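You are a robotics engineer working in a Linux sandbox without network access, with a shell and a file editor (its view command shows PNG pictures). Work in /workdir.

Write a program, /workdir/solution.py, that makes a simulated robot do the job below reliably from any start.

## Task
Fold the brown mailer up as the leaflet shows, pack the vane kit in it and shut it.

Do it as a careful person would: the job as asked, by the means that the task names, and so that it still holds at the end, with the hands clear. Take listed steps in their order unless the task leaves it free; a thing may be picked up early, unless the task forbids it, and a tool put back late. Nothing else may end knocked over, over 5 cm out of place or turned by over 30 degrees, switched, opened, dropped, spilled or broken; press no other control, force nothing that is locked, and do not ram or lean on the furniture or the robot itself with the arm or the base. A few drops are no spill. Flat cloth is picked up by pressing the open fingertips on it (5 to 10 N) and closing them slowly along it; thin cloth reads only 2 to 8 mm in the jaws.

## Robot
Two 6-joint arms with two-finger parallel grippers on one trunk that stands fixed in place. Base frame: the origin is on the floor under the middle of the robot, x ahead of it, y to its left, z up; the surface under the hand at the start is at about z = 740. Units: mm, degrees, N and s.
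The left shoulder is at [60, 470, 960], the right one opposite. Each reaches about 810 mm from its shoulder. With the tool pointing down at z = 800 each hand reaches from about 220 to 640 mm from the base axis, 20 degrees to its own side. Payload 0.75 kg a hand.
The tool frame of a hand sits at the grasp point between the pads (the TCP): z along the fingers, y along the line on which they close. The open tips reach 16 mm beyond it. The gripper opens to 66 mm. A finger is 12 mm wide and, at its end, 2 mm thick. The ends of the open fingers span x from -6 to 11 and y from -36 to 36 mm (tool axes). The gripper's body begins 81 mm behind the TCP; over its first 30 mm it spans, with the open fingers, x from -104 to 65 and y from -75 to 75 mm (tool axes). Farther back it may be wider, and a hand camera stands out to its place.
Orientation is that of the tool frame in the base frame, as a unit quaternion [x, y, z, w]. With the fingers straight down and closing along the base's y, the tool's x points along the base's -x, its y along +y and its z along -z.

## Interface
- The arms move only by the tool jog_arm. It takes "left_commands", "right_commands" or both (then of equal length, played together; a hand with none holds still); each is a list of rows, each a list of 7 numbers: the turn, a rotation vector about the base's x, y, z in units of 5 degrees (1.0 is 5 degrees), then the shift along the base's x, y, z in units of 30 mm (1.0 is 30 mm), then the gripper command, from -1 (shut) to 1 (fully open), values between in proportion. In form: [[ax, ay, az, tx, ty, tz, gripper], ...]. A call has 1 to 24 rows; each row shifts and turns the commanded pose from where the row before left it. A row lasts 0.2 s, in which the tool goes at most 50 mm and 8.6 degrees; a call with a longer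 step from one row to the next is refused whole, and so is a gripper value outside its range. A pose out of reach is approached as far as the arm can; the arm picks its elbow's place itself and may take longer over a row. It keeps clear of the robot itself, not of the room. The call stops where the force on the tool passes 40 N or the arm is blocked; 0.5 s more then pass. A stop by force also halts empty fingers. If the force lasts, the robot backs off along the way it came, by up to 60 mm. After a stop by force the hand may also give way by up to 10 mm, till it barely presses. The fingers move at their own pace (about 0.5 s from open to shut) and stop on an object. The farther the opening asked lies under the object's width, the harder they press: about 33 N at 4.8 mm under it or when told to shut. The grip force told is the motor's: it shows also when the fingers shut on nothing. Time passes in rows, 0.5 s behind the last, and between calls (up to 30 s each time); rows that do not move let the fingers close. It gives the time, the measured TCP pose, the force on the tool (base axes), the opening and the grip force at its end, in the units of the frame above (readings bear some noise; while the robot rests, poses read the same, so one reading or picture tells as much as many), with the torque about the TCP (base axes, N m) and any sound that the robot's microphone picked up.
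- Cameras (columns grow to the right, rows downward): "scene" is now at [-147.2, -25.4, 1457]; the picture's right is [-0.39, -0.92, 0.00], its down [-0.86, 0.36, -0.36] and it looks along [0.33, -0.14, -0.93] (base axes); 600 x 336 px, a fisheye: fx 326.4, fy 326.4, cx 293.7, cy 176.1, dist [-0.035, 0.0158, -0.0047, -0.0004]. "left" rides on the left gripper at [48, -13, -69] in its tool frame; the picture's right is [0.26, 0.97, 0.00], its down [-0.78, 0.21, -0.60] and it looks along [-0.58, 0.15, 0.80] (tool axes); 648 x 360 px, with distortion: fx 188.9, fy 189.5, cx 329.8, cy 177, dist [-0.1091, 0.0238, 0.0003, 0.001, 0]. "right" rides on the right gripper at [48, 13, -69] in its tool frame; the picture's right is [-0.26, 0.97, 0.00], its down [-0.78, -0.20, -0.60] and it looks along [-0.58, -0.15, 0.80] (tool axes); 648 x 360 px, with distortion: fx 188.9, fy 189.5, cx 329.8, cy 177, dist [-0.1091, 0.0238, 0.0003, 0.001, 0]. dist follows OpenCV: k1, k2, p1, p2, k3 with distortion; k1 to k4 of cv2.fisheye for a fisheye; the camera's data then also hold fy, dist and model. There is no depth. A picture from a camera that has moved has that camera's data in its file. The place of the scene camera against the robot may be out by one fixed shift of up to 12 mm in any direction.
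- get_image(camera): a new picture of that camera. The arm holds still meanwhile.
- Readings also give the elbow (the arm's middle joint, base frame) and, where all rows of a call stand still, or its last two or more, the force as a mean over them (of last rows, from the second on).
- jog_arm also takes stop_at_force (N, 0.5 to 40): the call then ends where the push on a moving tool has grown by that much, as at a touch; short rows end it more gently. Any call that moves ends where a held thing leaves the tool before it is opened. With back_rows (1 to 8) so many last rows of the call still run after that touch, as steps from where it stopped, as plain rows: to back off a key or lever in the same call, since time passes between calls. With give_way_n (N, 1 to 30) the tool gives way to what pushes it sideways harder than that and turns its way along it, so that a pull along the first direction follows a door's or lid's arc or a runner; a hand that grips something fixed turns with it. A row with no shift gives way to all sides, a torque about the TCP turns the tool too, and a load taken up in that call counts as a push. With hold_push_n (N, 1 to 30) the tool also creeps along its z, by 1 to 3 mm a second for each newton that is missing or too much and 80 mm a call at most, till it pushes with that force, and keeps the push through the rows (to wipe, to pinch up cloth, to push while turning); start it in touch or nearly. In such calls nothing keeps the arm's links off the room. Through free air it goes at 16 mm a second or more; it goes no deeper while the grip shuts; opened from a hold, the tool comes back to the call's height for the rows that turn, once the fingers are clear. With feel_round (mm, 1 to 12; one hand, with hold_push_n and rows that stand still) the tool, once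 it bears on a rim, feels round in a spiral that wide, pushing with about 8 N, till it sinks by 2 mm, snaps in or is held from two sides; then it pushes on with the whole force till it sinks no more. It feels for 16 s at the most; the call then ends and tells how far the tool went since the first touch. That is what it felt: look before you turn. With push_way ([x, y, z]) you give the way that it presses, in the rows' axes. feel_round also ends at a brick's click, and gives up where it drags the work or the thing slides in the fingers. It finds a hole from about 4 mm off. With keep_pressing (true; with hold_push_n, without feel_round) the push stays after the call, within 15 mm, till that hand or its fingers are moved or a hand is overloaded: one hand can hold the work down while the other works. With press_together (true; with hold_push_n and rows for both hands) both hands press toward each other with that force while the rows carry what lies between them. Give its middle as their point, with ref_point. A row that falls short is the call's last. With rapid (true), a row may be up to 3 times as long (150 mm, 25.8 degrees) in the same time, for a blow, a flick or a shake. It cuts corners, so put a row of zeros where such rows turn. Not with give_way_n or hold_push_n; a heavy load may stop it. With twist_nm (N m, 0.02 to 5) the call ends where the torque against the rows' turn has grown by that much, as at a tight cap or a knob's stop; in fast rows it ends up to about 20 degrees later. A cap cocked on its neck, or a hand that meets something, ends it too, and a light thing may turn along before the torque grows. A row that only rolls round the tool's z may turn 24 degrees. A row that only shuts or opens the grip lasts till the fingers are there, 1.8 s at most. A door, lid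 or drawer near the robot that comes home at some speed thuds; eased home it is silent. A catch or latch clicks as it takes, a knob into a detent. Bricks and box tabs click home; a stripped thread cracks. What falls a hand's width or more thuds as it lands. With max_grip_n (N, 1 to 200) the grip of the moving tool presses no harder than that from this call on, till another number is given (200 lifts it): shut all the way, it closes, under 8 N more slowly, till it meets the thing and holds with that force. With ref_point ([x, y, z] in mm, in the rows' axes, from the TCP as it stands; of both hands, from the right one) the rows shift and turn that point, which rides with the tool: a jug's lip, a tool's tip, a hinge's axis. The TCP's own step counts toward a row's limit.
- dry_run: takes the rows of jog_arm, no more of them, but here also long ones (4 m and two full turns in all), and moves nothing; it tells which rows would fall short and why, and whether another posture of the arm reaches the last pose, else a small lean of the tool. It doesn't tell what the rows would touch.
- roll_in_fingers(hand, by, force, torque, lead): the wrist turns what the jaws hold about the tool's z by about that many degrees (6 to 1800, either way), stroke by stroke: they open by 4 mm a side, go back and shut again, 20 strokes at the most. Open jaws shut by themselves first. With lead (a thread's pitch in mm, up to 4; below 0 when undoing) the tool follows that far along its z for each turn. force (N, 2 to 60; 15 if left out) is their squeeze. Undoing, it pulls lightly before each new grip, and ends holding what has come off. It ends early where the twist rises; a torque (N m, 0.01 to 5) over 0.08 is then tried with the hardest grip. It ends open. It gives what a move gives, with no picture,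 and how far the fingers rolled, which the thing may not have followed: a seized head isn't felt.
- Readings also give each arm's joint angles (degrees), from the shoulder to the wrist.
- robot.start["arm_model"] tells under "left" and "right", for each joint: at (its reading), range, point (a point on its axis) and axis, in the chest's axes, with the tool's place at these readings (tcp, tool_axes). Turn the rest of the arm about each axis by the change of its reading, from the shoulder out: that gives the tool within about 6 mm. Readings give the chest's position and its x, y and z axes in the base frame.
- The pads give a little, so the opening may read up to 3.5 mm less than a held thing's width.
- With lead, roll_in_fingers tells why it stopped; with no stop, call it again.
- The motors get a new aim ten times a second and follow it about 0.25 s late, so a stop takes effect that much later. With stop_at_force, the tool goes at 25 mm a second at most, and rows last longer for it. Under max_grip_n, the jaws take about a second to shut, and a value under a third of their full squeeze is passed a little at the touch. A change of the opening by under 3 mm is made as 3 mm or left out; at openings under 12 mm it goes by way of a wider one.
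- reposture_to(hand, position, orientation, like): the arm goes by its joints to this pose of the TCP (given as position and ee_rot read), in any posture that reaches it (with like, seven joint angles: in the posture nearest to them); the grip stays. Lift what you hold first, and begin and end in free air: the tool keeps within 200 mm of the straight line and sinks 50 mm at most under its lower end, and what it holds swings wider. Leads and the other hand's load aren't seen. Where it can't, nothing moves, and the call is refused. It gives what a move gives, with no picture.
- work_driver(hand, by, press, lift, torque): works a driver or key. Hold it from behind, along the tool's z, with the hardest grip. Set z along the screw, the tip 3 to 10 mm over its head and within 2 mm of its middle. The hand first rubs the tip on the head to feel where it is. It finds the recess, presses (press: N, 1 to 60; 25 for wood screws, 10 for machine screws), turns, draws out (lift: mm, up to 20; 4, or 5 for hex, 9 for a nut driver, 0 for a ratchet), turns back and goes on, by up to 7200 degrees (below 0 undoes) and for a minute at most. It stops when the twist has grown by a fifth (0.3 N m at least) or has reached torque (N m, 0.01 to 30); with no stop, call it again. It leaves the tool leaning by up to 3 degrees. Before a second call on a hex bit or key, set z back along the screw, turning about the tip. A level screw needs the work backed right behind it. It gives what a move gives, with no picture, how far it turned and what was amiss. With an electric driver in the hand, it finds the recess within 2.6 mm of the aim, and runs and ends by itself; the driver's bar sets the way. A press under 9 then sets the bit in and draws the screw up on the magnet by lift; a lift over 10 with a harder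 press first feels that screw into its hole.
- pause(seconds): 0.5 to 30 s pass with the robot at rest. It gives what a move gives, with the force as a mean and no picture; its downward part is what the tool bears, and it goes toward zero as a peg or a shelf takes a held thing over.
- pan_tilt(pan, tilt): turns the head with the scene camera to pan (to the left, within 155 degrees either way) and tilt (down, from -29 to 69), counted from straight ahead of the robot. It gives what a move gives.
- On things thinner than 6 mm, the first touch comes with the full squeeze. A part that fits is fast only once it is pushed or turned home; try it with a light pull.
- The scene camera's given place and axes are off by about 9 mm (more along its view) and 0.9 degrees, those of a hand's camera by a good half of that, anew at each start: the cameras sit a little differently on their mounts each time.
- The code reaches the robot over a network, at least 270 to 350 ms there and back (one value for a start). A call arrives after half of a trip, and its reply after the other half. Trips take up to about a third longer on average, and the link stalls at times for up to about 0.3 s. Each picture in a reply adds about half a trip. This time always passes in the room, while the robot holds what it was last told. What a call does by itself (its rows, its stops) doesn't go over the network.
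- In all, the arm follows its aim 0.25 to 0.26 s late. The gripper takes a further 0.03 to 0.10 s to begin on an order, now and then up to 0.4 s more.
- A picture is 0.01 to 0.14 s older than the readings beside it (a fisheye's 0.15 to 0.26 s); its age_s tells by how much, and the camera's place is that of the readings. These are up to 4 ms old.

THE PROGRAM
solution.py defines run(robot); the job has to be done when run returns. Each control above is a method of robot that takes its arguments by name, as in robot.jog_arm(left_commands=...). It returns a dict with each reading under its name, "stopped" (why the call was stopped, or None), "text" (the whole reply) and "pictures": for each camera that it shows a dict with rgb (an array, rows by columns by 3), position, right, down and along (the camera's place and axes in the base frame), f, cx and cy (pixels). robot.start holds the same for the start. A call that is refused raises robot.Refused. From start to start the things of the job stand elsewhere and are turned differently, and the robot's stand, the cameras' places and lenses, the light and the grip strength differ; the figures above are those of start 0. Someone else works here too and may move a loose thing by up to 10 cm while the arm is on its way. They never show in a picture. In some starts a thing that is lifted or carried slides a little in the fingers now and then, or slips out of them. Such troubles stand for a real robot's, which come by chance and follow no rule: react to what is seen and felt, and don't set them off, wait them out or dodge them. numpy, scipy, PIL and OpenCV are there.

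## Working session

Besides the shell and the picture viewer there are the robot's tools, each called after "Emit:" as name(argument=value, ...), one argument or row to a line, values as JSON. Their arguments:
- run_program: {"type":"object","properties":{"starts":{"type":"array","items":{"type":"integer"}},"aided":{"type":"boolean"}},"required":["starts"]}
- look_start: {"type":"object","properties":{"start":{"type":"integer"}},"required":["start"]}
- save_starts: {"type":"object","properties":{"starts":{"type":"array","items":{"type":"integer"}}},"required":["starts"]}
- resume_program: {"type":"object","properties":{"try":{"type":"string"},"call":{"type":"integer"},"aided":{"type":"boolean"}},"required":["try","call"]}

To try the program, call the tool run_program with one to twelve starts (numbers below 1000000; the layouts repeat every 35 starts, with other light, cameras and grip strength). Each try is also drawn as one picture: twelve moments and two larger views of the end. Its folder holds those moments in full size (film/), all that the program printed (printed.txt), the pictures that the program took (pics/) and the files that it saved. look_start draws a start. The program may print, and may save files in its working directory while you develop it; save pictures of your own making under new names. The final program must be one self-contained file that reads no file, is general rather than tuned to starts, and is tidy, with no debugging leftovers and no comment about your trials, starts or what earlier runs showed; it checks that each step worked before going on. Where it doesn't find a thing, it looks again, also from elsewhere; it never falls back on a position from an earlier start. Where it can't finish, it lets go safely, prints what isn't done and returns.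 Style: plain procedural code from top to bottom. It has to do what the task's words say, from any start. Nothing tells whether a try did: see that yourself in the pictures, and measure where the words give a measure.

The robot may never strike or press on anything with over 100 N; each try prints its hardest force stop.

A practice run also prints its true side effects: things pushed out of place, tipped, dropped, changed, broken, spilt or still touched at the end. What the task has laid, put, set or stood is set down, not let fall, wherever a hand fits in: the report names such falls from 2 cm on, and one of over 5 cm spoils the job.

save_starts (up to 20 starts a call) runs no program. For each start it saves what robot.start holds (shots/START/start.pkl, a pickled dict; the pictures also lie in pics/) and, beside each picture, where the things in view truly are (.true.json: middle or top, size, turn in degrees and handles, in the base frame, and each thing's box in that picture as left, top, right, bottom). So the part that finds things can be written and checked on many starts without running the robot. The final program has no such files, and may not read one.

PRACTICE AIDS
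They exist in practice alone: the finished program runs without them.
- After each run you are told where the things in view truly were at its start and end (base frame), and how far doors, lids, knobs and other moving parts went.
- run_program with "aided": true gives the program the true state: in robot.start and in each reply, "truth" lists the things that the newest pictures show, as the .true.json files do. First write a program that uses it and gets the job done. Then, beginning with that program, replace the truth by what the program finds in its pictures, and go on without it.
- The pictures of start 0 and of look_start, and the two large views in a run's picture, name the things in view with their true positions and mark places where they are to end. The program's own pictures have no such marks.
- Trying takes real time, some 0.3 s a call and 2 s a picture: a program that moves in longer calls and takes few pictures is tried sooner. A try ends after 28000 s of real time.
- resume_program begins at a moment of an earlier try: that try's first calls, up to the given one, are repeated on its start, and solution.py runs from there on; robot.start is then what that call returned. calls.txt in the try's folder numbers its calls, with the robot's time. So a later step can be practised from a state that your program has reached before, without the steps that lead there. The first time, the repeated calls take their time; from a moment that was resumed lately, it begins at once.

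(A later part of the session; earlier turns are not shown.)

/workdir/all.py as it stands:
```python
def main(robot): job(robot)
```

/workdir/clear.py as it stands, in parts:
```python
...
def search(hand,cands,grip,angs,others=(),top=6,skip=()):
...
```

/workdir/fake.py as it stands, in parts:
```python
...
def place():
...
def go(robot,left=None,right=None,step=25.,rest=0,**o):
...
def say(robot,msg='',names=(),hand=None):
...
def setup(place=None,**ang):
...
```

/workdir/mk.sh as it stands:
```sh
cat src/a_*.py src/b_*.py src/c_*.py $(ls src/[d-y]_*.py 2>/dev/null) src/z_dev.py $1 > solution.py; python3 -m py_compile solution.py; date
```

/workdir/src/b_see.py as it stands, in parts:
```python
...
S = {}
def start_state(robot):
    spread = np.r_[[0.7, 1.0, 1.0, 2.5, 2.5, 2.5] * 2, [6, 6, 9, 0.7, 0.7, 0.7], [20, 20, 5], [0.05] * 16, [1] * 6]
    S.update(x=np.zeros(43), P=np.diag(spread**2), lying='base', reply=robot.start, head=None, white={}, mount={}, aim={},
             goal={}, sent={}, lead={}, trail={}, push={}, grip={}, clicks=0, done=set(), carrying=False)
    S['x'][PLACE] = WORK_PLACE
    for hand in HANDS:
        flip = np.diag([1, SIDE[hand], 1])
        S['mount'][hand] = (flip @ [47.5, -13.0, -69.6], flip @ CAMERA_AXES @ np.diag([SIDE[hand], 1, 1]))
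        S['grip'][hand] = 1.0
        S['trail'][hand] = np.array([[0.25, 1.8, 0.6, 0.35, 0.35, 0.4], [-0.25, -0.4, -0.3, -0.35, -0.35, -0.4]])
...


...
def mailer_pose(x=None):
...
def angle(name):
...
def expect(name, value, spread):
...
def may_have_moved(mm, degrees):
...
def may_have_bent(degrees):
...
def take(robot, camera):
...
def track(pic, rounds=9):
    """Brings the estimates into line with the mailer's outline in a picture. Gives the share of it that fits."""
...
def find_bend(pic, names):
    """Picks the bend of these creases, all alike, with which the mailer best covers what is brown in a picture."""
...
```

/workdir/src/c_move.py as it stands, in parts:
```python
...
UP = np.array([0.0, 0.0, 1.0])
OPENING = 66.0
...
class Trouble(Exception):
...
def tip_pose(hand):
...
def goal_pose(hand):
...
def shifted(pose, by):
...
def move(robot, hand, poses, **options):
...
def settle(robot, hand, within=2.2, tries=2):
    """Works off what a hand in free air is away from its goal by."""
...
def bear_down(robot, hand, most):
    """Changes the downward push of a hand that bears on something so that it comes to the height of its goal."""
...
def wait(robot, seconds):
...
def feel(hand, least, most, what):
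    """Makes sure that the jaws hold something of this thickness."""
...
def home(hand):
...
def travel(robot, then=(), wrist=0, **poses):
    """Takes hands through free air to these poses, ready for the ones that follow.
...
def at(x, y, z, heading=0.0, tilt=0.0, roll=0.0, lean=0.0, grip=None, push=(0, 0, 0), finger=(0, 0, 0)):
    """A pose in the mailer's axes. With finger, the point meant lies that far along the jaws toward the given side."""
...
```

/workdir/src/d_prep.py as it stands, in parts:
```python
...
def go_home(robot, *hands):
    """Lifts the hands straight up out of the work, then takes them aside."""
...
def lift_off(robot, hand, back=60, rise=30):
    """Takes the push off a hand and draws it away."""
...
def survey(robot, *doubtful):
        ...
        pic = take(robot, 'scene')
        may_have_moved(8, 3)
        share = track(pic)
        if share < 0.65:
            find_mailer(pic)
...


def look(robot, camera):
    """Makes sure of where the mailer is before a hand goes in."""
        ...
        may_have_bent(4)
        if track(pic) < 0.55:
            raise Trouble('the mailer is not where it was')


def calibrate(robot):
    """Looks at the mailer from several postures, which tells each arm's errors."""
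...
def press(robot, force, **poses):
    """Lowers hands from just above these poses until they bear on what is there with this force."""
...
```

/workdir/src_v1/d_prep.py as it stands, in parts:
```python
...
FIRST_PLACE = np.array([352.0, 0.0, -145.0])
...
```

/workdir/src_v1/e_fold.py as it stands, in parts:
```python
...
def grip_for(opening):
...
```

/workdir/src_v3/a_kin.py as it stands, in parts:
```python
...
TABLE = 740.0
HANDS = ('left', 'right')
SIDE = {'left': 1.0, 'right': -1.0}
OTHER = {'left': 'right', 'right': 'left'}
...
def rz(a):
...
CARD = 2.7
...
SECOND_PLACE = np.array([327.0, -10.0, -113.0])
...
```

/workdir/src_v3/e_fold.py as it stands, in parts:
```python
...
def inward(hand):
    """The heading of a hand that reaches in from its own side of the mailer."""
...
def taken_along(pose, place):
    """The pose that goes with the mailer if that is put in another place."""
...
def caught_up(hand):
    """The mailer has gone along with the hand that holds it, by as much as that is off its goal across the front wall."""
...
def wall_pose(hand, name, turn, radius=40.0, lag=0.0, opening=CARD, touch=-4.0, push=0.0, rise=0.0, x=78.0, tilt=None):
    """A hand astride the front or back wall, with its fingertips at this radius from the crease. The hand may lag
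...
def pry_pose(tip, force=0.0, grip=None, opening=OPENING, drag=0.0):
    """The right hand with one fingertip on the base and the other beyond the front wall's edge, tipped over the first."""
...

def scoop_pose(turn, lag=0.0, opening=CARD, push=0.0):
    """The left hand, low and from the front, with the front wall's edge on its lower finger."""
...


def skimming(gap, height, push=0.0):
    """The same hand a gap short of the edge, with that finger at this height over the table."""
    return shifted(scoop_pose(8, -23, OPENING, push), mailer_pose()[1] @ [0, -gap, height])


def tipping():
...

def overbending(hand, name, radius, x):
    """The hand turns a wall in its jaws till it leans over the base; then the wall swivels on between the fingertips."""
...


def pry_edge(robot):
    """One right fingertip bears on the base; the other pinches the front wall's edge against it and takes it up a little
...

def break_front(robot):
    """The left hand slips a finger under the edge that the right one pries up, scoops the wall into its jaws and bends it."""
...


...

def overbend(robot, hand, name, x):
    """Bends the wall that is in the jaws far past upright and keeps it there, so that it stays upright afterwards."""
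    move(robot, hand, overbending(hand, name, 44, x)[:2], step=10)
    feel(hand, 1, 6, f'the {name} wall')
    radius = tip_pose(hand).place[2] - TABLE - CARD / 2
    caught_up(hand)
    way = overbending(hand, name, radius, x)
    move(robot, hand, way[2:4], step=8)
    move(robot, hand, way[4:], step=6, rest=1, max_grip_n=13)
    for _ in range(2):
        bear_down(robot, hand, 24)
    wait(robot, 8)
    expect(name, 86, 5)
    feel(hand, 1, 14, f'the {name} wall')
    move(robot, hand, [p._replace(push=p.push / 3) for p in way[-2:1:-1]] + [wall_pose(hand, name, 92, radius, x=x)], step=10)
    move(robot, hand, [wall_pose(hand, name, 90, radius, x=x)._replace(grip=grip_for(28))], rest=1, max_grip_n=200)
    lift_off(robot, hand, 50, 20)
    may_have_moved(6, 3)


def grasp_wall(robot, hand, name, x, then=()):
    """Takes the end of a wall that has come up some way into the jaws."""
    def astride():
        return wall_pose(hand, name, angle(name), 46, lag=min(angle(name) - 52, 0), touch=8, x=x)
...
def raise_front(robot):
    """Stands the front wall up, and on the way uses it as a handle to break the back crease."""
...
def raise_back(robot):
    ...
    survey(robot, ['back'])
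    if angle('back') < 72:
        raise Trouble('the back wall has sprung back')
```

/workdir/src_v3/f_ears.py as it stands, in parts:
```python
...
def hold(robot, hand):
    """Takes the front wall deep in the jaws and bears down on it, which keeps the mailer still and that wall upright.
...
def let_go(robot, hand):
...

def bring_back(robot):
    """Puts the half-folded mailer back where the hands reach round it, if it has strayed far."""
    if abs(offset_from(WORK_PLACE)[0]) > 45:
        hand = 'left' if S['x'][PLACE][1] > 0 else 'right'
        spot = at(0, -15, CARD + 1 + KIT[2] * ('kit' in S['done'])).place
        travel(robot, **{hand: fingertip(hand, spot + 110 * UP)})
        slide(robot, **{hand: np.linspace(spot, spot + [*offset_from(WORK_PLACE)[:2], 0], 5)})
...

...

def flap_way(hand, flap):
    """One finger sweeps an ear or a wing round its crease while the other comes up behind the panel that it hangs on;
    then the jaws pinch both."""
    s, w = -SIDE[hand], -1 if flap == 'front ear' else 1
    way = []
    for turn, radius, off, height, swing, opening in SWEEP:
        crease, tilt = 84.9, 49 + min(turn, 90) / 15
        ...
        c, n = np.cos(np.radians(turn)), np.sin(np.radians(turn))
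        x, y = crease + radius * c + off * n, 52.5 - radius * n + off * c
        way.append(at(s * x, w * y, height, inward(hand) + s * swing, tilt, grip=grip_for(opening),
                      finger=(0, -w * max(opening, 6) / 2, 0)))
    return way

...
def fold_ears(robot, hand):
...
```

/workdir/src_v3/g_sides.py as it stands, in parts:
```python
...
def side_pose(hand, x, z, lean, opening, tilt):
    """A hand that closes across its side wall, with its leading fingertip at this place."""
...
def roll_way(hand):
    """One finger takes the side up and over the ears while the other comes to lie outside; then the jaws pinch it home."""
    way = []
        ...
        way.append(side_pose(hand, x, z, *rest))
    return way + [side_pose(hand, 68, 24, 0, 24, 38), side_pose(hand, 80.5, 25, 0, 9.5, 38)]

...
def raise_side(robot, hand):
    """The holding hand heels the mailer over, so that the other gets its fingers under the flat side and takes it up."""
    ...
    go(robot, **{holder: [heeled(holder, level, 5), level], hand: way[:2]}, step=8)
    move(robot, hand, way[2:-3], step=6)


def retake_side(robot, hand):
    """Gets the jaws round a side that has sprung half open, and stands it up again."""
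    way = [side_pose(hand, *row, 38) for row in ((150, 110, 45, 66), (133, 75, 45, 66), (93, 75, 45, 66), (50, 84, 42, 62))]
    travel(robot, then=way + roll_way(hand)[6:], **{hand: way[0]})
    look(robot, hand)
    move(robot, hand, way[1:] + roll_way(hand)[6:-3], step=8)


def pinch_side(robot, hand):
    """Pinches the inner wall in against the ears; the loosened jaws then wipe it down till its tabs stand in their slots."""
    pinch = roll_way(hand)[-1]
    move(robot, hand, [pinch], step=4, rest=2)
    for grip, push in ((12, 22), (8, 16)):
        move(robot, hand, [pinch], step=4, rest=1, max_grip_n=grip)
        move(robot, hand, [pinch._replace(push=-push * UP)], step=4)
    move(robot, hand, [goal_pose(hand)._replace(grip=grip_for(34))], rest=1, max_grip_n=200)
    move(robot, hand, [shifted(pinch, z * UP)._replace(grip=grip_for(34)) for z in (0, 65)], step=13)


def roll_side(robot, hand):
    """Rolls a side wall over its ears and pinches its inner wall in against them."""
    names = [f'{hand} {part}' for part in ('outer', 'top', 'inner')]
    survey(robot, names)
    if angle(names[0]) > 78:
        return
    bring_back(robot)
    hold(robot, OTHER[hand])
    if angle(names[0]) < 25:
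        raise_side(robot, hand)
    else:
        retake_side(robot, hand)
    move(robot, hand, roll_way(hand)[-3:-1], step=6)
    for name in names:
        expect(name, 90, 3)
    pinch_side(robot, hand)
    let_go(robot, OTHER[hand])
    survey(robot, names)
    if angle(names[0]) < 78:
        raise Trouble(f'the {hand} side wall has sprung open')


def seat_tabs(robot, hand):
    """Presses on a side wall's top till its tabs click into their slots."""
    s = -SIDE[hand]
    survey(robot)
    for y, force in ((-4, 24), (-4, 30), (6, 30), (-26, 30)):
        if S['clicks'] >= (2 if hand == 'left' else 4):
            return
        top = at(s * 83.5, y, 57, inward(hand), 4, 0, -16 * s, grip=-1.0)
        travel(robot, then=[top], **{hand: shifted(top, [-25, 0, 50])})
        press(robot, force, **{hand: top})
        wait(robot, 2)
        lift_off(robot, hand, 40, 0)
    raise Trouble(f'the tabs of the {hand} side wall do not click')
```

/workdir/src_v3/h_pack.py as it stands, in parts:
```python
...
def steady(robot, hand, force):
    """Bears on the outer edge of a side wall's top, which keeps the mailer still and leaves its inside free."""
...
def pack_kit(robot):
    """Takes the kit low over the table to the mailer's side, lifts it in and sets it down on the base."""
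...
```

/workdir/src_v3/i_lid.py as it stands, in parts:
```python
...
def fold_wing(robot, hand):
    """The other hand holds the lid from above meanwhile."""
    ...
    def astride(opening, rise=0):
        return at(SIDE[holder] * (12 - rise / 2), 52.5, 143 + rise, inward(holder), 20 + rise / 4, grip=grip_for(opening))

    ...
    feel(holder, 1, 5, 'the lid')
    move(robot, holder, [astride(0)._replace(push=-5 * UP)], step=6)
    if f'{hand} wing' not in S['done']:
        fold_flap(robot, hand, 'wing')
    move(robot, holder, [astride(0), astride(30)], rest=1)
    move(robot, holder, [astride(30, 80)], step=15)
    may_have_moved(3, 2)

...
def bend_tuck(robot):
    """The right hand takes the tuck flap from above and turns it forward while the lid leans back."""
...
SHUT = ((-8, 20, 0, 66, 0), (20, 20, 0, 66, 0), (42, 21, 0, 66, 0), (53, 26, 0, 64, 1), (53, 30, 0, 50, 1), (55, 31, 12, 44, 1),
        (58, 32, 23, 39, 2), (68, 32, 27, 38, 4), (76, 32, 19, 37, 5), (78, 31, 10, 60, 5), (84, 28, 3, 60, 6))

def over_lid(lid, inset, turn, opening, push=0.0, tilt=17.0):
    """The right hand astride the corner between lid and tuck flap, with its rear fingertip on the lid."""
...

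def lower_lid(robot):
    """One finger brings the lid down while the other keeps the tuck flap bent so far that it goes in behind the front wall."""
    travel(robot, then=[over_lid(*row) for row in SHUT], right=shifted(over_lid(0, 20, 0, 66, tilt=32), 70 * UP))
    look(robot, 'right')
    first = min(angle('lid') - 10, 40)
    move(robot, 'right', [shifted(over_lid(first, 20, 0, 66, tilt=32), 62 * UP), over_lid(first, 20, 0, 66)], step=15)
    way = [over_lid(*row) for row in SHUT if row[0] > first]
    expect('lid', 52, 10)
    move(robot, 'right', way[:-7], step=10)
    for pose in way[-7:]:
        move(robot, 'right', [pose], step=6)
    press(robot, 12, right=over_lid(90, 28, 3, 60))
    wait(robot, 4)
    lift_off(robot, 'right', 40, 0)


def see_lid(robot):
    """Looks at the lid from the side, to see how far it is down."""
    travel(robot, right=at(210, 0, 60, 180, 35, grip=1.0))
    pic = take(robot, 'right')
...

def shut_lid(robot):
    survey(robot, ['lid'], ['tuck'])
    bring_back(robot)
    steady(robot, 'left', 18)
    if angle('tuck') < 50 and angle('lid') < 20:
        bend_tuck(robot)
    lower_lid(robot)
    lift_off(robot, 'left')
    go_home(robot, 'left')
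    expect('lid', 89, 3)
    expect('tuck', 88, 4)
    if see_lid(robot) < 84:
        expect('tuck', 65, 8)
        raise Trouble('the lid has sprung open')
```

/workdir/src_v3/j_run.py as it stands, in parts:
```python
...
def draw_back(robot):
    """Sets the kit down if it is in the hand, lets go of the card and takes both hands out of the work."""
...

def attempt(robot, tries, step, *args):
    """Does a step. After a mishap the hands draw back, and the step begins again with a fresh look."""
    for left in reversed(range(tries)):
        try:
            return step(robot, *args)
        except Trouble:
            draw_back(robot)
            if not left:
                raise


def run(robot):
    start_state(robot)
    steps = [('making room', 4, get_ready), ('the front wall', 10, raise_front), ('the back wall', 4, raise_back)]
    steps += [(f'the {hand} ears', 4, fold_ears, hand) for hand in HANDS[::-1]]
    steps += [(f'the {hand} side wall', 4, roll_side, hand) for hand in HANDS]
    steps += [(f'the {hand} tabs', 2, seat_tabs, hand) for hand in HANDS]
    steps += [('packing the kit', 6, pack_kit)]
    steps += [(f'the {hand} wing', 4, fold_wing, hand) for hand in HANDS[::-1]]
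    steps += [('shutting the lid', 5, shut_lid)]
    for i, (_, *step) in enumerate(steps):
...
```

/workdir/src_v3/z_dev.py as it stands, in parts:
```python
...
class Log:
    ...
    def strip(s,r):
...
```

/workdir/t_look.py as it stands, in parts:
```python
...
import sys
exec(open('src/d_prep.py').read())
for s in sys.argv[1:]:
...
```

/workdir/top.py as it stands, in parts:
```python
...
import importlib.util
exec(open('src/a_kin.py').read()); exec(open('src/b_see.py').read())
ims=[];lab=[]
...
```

```bash
cd /workdir && cat > ed.py <<'E'
def sub(f,a,b,n=1):
    s=open('/workdir/src/'+f).read(); assert s.count(a)>=1,(f,a); assert n!=1 or s.count(a)==1,(f,a,s.count(a)); open('/workdir/src/'+f,'w').write(s.replace(a,b))
def fn(f,name,new):
    """replace a whole top-level function"""
    import re
    s=open('/workdir/src/'+f).read(); m=re.search(r'^def '+name+r'\(.*?(?=^\n\n\S|\Z)',s,re.S|re.M); assert m,name
    open('/workdir/src/'+f,'w').write(s[:m.start()]+new.strip('\n')+'\n'+s[m.end():])
E
python3 - <<'E'
from ed import *
sub('d_prep.py',"        if track(pic) < 0.55:\n            raise Trouble('the mailer is not where","        if track(pic) < max(0.75 - 0.12 * S['mishaps'], 0.45):\n            raise Trouble('the mailer is not where")
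sub('d_prep.py',"        may_have_moved(8, 3)\n        share = track(pic)","        may_have_moved(8, 3)\n        may_have_bent(0.6)\n        share = track(pic)")
sub('b_see.py',"clicks=0, done","clicks=0, mishaps=0, done")
fn('j_run.py','attempt','''
def attempt(robot, tries, step, *args):
    """Does a step. After a mishap the hands draw back, and the step begins again with a fresh look."""
    for S['mishaps'] in range(tries):
        try:
            return step(robot, *args)
        except Trouble:
            draw_back(robot)
            if S['mishaps'] == tries - 1:
                raise
''')
sub('j_run.py',"""    steps += [(f'the {hand} side wall', 4, roll_side, hand) for hand in HANDS]
    steps += [(f'the {hand} tabs', 2, seat_tabs, hand) for hand in HANDS]
""","""    for hand in HANDS:
        steps += [(f'the {hand} side wall', 6, roll_side, hand), (f'the {hand} tabs', 2, seat_tabs, hand)]
""")
sub('j_run.py',"wing', 4, fold_wing","wing', 6, fold_wing")
sub('j_run.py',"ears', 4, fold_ears","ears', 6, fold_ears")
sub('j_run.py',"('the back wall', 4,","('the back wall', 6,")
sub('j_run.py',"lid', 5, shut_lid","lid', 6, shut_lid")
# ---- front
fn('e_fold.py','scoop_pose','''
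def scoop_pose(turn, lag=0.0, opening=CARD, depth=10.0, push=0.0):
    """The left hand, low and from the front, with the front wall's edge this far up its lower finger."""
    pose = wall_pose('left', 'front', turn, 53 - depth, lag, opening, depth, push, x=44, tilt=16)
    return pose._replace(axes=pose.axes @ rz(180))
''')
sub('e_fold.py',"scoop_pose(8, -23, OPENING, push)","scoop_pose(8, -23, OPENING, push=push)")
fn('e_fold.py','break_front','''
def scoop_front(robot):
    """The left hand slips a finger under the edge that the right one pries up and bends the wall till it stays a little up.
    Then it slips the finger further under and takes the wall deep in its jaws."""
    go(robot, left=[skimming(48, 8)], right=[shifted(pry_pose(-7), 15 * UP)], step=15)
    settle(robot, 'right')
    move(robot, 'left', [skimming(48, 0), skimming(48, 0, 3)], step=4)
    height = tip_pose('left').place[2] - goal_pose('left').place[2] + 3
    move(robot, 'left', [skimming(48, height + 1), skimming(36, height)], step=5)
    height -= tip_pose('left').place[2] - goal_pose('left').place[2]
    prying = pry_edge(robot)
    go(robot, left=[skimming(gap, height) for gap in (32, 28, 24, 18, 1)], right=prying, step=6, rest=1)
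    go(robot, left=[scoop_pose(*row) for row in ((14, -17, 58), (20, -13, 45), (27, -9, 32), (35, -4, 18), (44, 0))],
       right=[pry_pose(6, 15, 1.0), pry_pose(11, 15)], step=6, rest=1, max_grip_n=200)
    feel('left', 1, 8, 'the front wall')
    expect('front', 20, 8)
    wait(robot, 3)
    move(robot, 'left', [scoop_pose(32, -4), scoop_pose(20, -13, 30), skimming(0, height + 2), skimming(-13, height + 1)], step=6)
    move(robot, 'left', [scoop_pose(*row, 22) for row in ((24, -10, 42), (32, -5, 24), (40, 0, CARD))], step=6, rest=1)
    feel('left', 1, 8, 'the front wall')


def break_front(robot):
    """Bends the flat front wall for the first time, so that it stays half up."""
    bending = [scoop_pose(turn, depth=22, push=turn / 15) for turn in (40, 55, 70, 85, 100)]
    travel(robot, then=bending, left=skimming(48, 30))
    travel(robot, then=[pry_pose(0)], right=shifted(pry_pose(0, grip=1.0), 60 * UP))
    look(robot, 'left')
    look(robot, 'right')
    scoop_front(robot)
    lift_off(robot, 'right', 70, 20)
    go_home(robot, 'right')
    move(robot, 'left', bending, step=8)
    wait(robot, 3)
    feel('left', 1, 8, 'the front wall')
    move(robot, 'left', [scoop_pose(75, depth=22, push=2), scoop_pose(54, depth=22)], step=10)
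    move(robot, 'left', [scoop_pose(52, 0, 30, 22)], rest=1)
    lift_off(robot, 'left', 50, 20)
    expect('front', 50, 6)
    may_have_moved(6, 3)
''')
fn('e_fold.py','overbend','''
def overbend(robot, hand, name, x):
    """Bends the wall that is in the jaws far past upright and keeps it there, so that it stays upright afterwards."""
    move(robot, hand, overbending(hand, name, 44, x)[:2], step=10)
    feel(hand, 1, 6, f'the {name} wall')
    radius = tip_pose(hand).place[2] - TABLE - CARD / 2
    caught_up(hand)
    move(robot, hand, overbending(hand, name, radius, x)[2:4], step=8)
    radius = np.clip((tip_pose(hand).place[2] - TABLE - CARD / 2) / np.sin(np.radians(120)), 34, radius)
    way = overbending(hand, name, radius, x)
    move(robot, hand, way[4:], step=6, rest=1, max_grip_n=13)
    for seconds in (0.5, 4, 8):
        bear_down(robot, hand, 24)
        wait(robot, seconds)
    expect(name, 86, 5)
    for side in HANDS:
        expect(f'{side} {name} ear', -8, 4)
    feel(hand, 1, 14, f'the {name} wall')
    move(robot, hand, [p._replace(push=p.push / 3) for p in way[-2:1:-1]] + [wall_pose(hand, name, 92, radius, x=x)], step=10)
    move(robot, hand, [wall_pose(hand, name, 90, radius, x=x)._replace(grip=grip_for(28))], rest=1, max_grip_n=200)
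    lift_off(robot, hand, 50, 20)
    may_have_moved(6, 3)
''')
sub('e_fold.py',"    if angle('back') < 72:\n","    if angle('back') < 83 - 2 * S['mishaps']:\n")
# ---- sides
sub('g_sides.py',"    return way + [side_pose(hand, 68, 24, 0, 24, 38), side_pose(hand, 80.5, 25, 0, 9.5, 38)]","    return way")
sub('g_sides.py',"jaws pinch it home.","jaws pinch it home.")
sub('g_sides.py','''    """One finger takes the side up and over the ears while the other comes to lie outside; then the jaws pinch it home."""''','''    """One finger takes the side up and over the ears while the other comes to lie outside."""''')
sub('g_sides.py',"way[2:-3], step=6","way[2:], step=6")
fn('g_sides.py','retake_side','''
def retake_side(robot, hand):
    """Gets the jaws round a side that has sprung half open. One finger stands it up, then the other bends it in."""
    rows = ((150, 110, 45, 66), (133, 75, 45, 66), (90, 77, 45, 66), (43, 84, 42, 60), (45, 61, 30, 49), (48, 41, 15, 42))
    way = [side_pose(hand, *row, 38) for row in rows] + roll_way(hand)[-1:]
    travel(robot, then=way, **{hand: way[0]})
    look(robot, hand)
    move(robot, hand, [side_pose(hand, *row, 38) for row in rows[1:]] + roll_way(hand)[-1:], step=7)
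''')
fn('g_sides.py','pinch_side','''
def pinch_side(robot, hand):
    """Pinches the inner wall in against the ears, low enough to make its tabs slide over the base.
    The loosened jaws then wipe it down till the tabs stand in their slots."""
    def here(**changes):
        pose = goal_pose(hand)
        return pose._replace(place=np.r_[pose.place[:2], tip_pose(hand).place[2]], push=0 * UP)._replace(**changes)

    for height in (20, 15, 11):
        move(robot, hand, [side_pose(hand, 65, height, 0, 27, 38)], step=6)
        bear_down(robot, hand, 14)
        move(robot, hand, [side_pose(hand, 80.5, height - 1, 0, 9.5, 38)], step=4, rest=2)
        if width(hand) < 11:
            break
    for grip, push in ((12, 22), (8, 16)):
        if S['clicks'] < 2:
            move(robot, hand, [here()], step=4, rest=2, max_grip_n=grip)
            move(robot, hand, [here(push=-push * UP)], step=4)
    move(robot, hand, [here(push=-4 * UP), here(grip=grip_for(34))], step=5, rest=1, max_grip_n=200)
    move(robot, hand, [shifted(goal_pose(hand), 72 * UP)], step=13)
''')
fn('g_sides.py','roll_side','''
def roll_side(robot, hand):
    """Rolls a side wall over its ears and pinches its inner wall in against them."""
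    names = [f'{hand} {part}' for part in ('outer', 'top', 'inner')]
    survey(robot, names)
    if angle(names[0]) > 78:
        return
    bring_back(robot)
    hold(robot, OTHER[hand])
    S['clicks'] = 0
    if angle(names[0]) < 25:
        raise_side(robot, hand)
    else:
        retake_side(robot, hand)
    for name in names:
        expect(name, 90, 3)
    pinch_side(robot, hand)
    let_go(robot, OTHER[hand])
    survey(robot, names)
    if angle(names[0]) < 78:
        raise Trouble(f'the {hand} side wall has sprung open')
''')
fn('g_sides.py','seat_tabs','''
def seat_tabs(robot, hand):
    """Presses on a side wall's top, which levels it and drives both tabs home."""
    s = -SIDE[hand]
    for part, bend in (('outer', 90), ('top', 85), ('inner', 95), ('front ear', 90), ('back ear', 90)):
        expect(f'{hand} {part}', bend, 1)
    for name in ('front', 'back'):
        expect(name, 89.5, 1)
    survey(robot)
    for y, force in ((-4, 24), (-4, 30), (6, 30), (-26, 30)):
        top = at(s * 83.5, y, 57, inward(hand), 4, 0, -16 * s, grip=-1.0)
        travel(robot, then=[top], **{hand: shifted(top, [-25, 0, 50])})
        press(robot, force, **{hand: top})
        wait(robot, 2)
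        lift_off(robot, hand, 40, 0)
        if S['clicks'] >= 2:
            return
    raise Trouble(f'the tabs of the {hand} side wall do not click')
''')
# ---- wings
sub('f_ears.py',"""    s, w = -SIDE[hand], -1 if flap == 'front ear' else 1
    way = []""","""    s, w = -SIDE[hand], -1 if flap == 'front ear' else 1
    panel = lid_plane(112) if flap == 'wing' else 52.5
    way = []""")
sub('f_ears.py',"crease + radius * c + off * n, 52.5 - radius","crease + radius * c + off * n, panel - radius")
sub('f_ears.py',"def flap_way(hand, flap):",'''def lid_plane(height):
    """How far behind the base's middle the raised lid is at this height."""
    leans = np.radians([90 - angle('back'), 90 - angle('back') - angle('lid')])
    return 52.5 + np.tan(leans) @ [53, height - 54.25]


def flap_way(hand, flap):''')
sub('i_lid.py',"(12 - rise / 2), 52.5, 143 + rise","(12 - rise / 2), plane, 143 + rise")
sub('i_lid.py',"""    bring_back(robot)
    travel(robot, then=[astride(0)], **{holder: astride(44, 80)})
    look(robot, holder)
""","""    bring_back(robot)
    plane = lid_plane(143)
    travel(robot, then=[astride(0)], **{holder: astride(44, 80)})
    look(robot, holder)
    plane = lid_plane(143)
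""")
sub('i_lid.py',"""    move(robot, holder, [astride(0)._replace(push=-5 * UP)], step=6)
""","""    move(robot, holder, [astride(0)._replace(push=-5 * UP)], step=6)
    may_have_moved(3, 1.5)
    expect('lid', angle('lid'), 2)
""")
sub('i_lid.py',"""    move(robot, holder, [astride(0), astride(30)], rest=1)
    move(robot, holder, [astride(30, 80)], step=15)
""","""    plane = (tip_pose(holder).place - mailer_pose()[0]) @ mailer_pose()[1][:, 1]
    move(robot, holder, [astride(0), astride(30)], rest=1)
    move(robot, holder, [astride(30, 80)], step=15)
""")
s=open('src/i_lid.py').read()
i=s.index('SHUT = '); j=s.index('def over_lid')
s=s[:i]+'''SHUT = ((-8, 20, 0, 66), (20, 20, 0, 66), (42, 21, 0, 66), (48, 27, 0, 64), (48, 35, 0, 51), (49, 38, 3, 42), (52, 38, 8, 35),
        (62, 38, 17, 35, 1), (68, 38, 21, 36, 1), (74, 38, 24, 37, 2), (77, 36, 12, 41, 2), (79, 32, 6, 58, 2), (84, 28, 3, 60, 3))


'''+s[j:]
open('src/i_lid.py','w').write(s)
fn('i_lid.py','lower_lid','''
def lower_lid(robot):
    """One finger brings the lid down while the other keeps the tuck flap bent so far that it goes in behind the front wall."""
    travel(robot, then=[over_lid(*row) for row in SHUT], right=shifted(over_lid(0, 20, 0, 66, tilt=32), 70 * UP))
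    look(robot, 'right')
    first = min(angle('lid') - 10, 40)
    move(robot, 'right', [shifted(over_lid(first, 20, 0, 66, tilt=32), 62 * UP), over_lid(first, 20, 0, 66)], step=15)
    way = [over_lid(*row) for row in SHUT if row[0] > first]
    expect('lid', 35, 12)
    move(robot, 'right', way[:-9], step=10)
    settle(robot, 'right')
    for pose in way[-9:-3]:
        move(robot, 'right', [pose], step=6)
    if tip_pose('right').place[2] > goal_pose('right').place[2] + 5:
        move(robot, 'right', way[-5:-10:-1], step=6)
        raise Trouble('the tuck flap does not go in')
    for pose in way[-3:]:
        move(robot, 'right', [pose], step=6)
''')
fn('i_lid.py','see_lid','''
def is_shut(robot):
    """Looks at the lid and its tuck flap from the side."""
    go_home(robot)
    view = at(215, 0, 70, 180, 35, grip=1.0)
    travel(robot, then=[view], right=shifted(view, 90 * UP))
    move(robot, 'right', [view])
    pic = take(robot, 'right')
    for _ in range(2):
        for name in ('lid', 'tuck'):
            find_bend(pic, [name])
        may_have_moved(4, 2)
        share = track(pic)
    go_home(robot)
    if share < 0.55:
        raise Trouble('the lid is not to be seen')
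    return angle('lid') > 85 and angle('tuck') > 78
''')
fn('i_lid.py','shut_lid','''
def shut_lid(robot):
    survey(robot, ['lid'], ['tuck'])
    bring_back(robot)
    if is_shut(robot):
        return
    steady(robot, 'left', 18)
    if angle('tuck') < 50 and angle('lid') < 20:
        bend_tuck(robot)
    if angle('lid') > 62 and angle('lid') + angle('tuck') > 158:
        travel(robot, then=[over_lid(*SHUT[-1])], right=shifted(over_lid(*SHUT[-1][:4]), 70 * UP))
    else:
        lower_lid(robot)
    press(robot, 12, right=over_lid(90, 28, 3, 60))
    expect('lid', 89, 3)
    expect('tuck', 88, 4)
    wait(robot, 5)
    lift_off(robot, 'right', 40, 0)
    lift_off(robot, 'left')
    if not is_shut(robot):
        raise Trouble('the lid has sprung open')
''')
E
cat > f2.py <<'E'
WIDTH=2.5
def main(robot):
    global survey, square_up, is_packed, look, width, is_shut
    def survey(robot,*a): go_home(robot)
    square_up=lambda r:0
    w0=width; width=lambda h:61
    setup(FIRST_PLACE); calibrate(robot); say(robot,'cal')
    break_front(robot); say(robot,'break'); width=w0
    raise_front(robot); say(robot,'front')
    raise_back(robot); say(robot,'back')
    for h,n,x in (('left','front',60),('right','back',76)):
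        grasp_wall(robot,h,n,x); move(robot,h,overbending(h,n,34,x)); say(robot,'r34 '+n); expect(n,88,1); move(robot,h,overbending(h,n,34,x)[::-1]); lift_off(robot,h); go_home(robot)
    for h in HANDS[::-1]: fold_ears(robot,h); say(robot,'ears '+h)
    for h in HANDS:
        width=lambda h:20
        roll_side(robot,h); say(robot,'side '+h); width=w0
        for n in ('outer','top','inner'): expect(h+' '+n,55,1)
        roll_side(robot,h); say(robot,'retake')
        try: seat_tabs(robot,h)
        except Trouble: say(robot,'tabs '+h)
    r=[True,False]; is_packed=lambda k:r.pop()
    pack_kit(robot); say(robot,'kit')
    for h in HANDS[::-1]: fold_wing(robot,h); say(robot,'wing '+h)
    shut_lid(robot); say(robot,'lid')
E
time python3 fake.py f2.py
```

```text
break        l.table=11:rail@break_front:7 scoop_front:16 | r.chest=13:rail@scoop_front:9 pry_edge:6 | hands=10:finger/d405@break_front:7 scoop_front:16
front        l.chest=6:rail@raise_front:12 carry:4
back         r.table=15:rail@raise_back:3 grasp_wall:8 | r.box=12:rail/right wing@raise_back:4 overbend:18
r34 front    l.chest=3:rail@grasp_wall:11 | l.box=5:d405/tuck@
r34 back     l.box=5:d405/tuck@ | r.table=11:cam@ | r.box=11:rail/right wing@
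ears right   r.table=11:cam@ | r.box=9:rail/right wing@fold_ears:6 fold_flap:10
ears left    l.box=9:rail/left wing@fold_ears:6 fold_flap:10
side left    l.box=14:cam/left outer@roll_side:15 pinch_side:10
tabs left    l.box=8:rail/tuck@seat_tabs:11 press:2
side right   r.box=14:cam/right outer@roll_side:15 pinch_side:10
tabs right   r.box=8:rail/tuck@seat_tabs:11 press:2
kit          r.box=6:rail/tuck@pack_kit:12
wing right   l.box=10:cam/tuck@fold_wing:13
wing left    r.box=10:cam/tuck@fold_wing:13
lid          r.box=6:cam/lid@shut_lid:7 bend_tuck:10
real	0m20.508s
user	0m20.359s
sys	0m0.112s
```

```bash
cd /workdir && python3 - <<'E'
from ed import *
sub('e_fold.py',"scoop_pose(20, -13, 30), skimming(0","scoop_pose(20, -13, 48), skimming(0")
sub('e_fold.py',"right=[pry_pose(6, 15, 1.0), pry_pose(11, 15)]","right=[pry_pose(6, 15, 1.0), pry_pose(11, 15), pry_pose(15, 15)]")
E
cat > f4.py <<'E'
WIDTH=2.5; LIM=22
def main(robot):
    global survey, square_up, pry_edge, is_packed, look, width
    def survey(robot,*a): go_home(robot)
    square_up=lambda r:0
    for d in ((0,0,0),(-8,6,4),(8,-6,-4),(-8,-6,-4),(8,6,4)):
        setup(FIRST_PLACE+d,front=0); width=lambda h:61
        break_front(robot); say(robot,'front')
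        grasp_wall(robot, 'left', 'front', 60, [taken_along(p, SECOND_PLACE) for p in tipping()]); say(robot,'grasp')
E
python3 fake.py f4.py
```

```text
front        l.table=12:rail@break_front:7 scoop_front:5 | r.chest=13:rail@scoop_front:9 pry_edge:6 | hands=12:finger/d405@break_front:7 scoop_front:10
front        l.chest=15:motor@break_front:7 scoop_front:5 | l.table=12:rail@break_front:7 scoop_front:5 | r.chest=-1:rail@scoop_front:9 pry_edge:6 | hands=12:finger/d405@break_front:7 scoop_front:10
front        l.table=12:rail@break_front:7 scoop_front:5 | hands=12:finger/d405@break_front:7 scoop_front:10
front        l.table=12:rail@break_front:7 scoop_front:5 | r.chest=10:cam@scoop_front:9 pry_edge:6 | hands=12:finger/d405@break_front:7 scoop_front:10
front        l.table=12:rail@break_front:7 scoop_front:5 | r.chest=15:rail@scoop_front:9 pry_edge:6 | hands=12:finger/d405@break_front:7 scoop_front:10
```

```bash
cd /workdir && sh mk.sh all.py
```

```text
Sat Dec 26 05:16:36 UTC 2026
```

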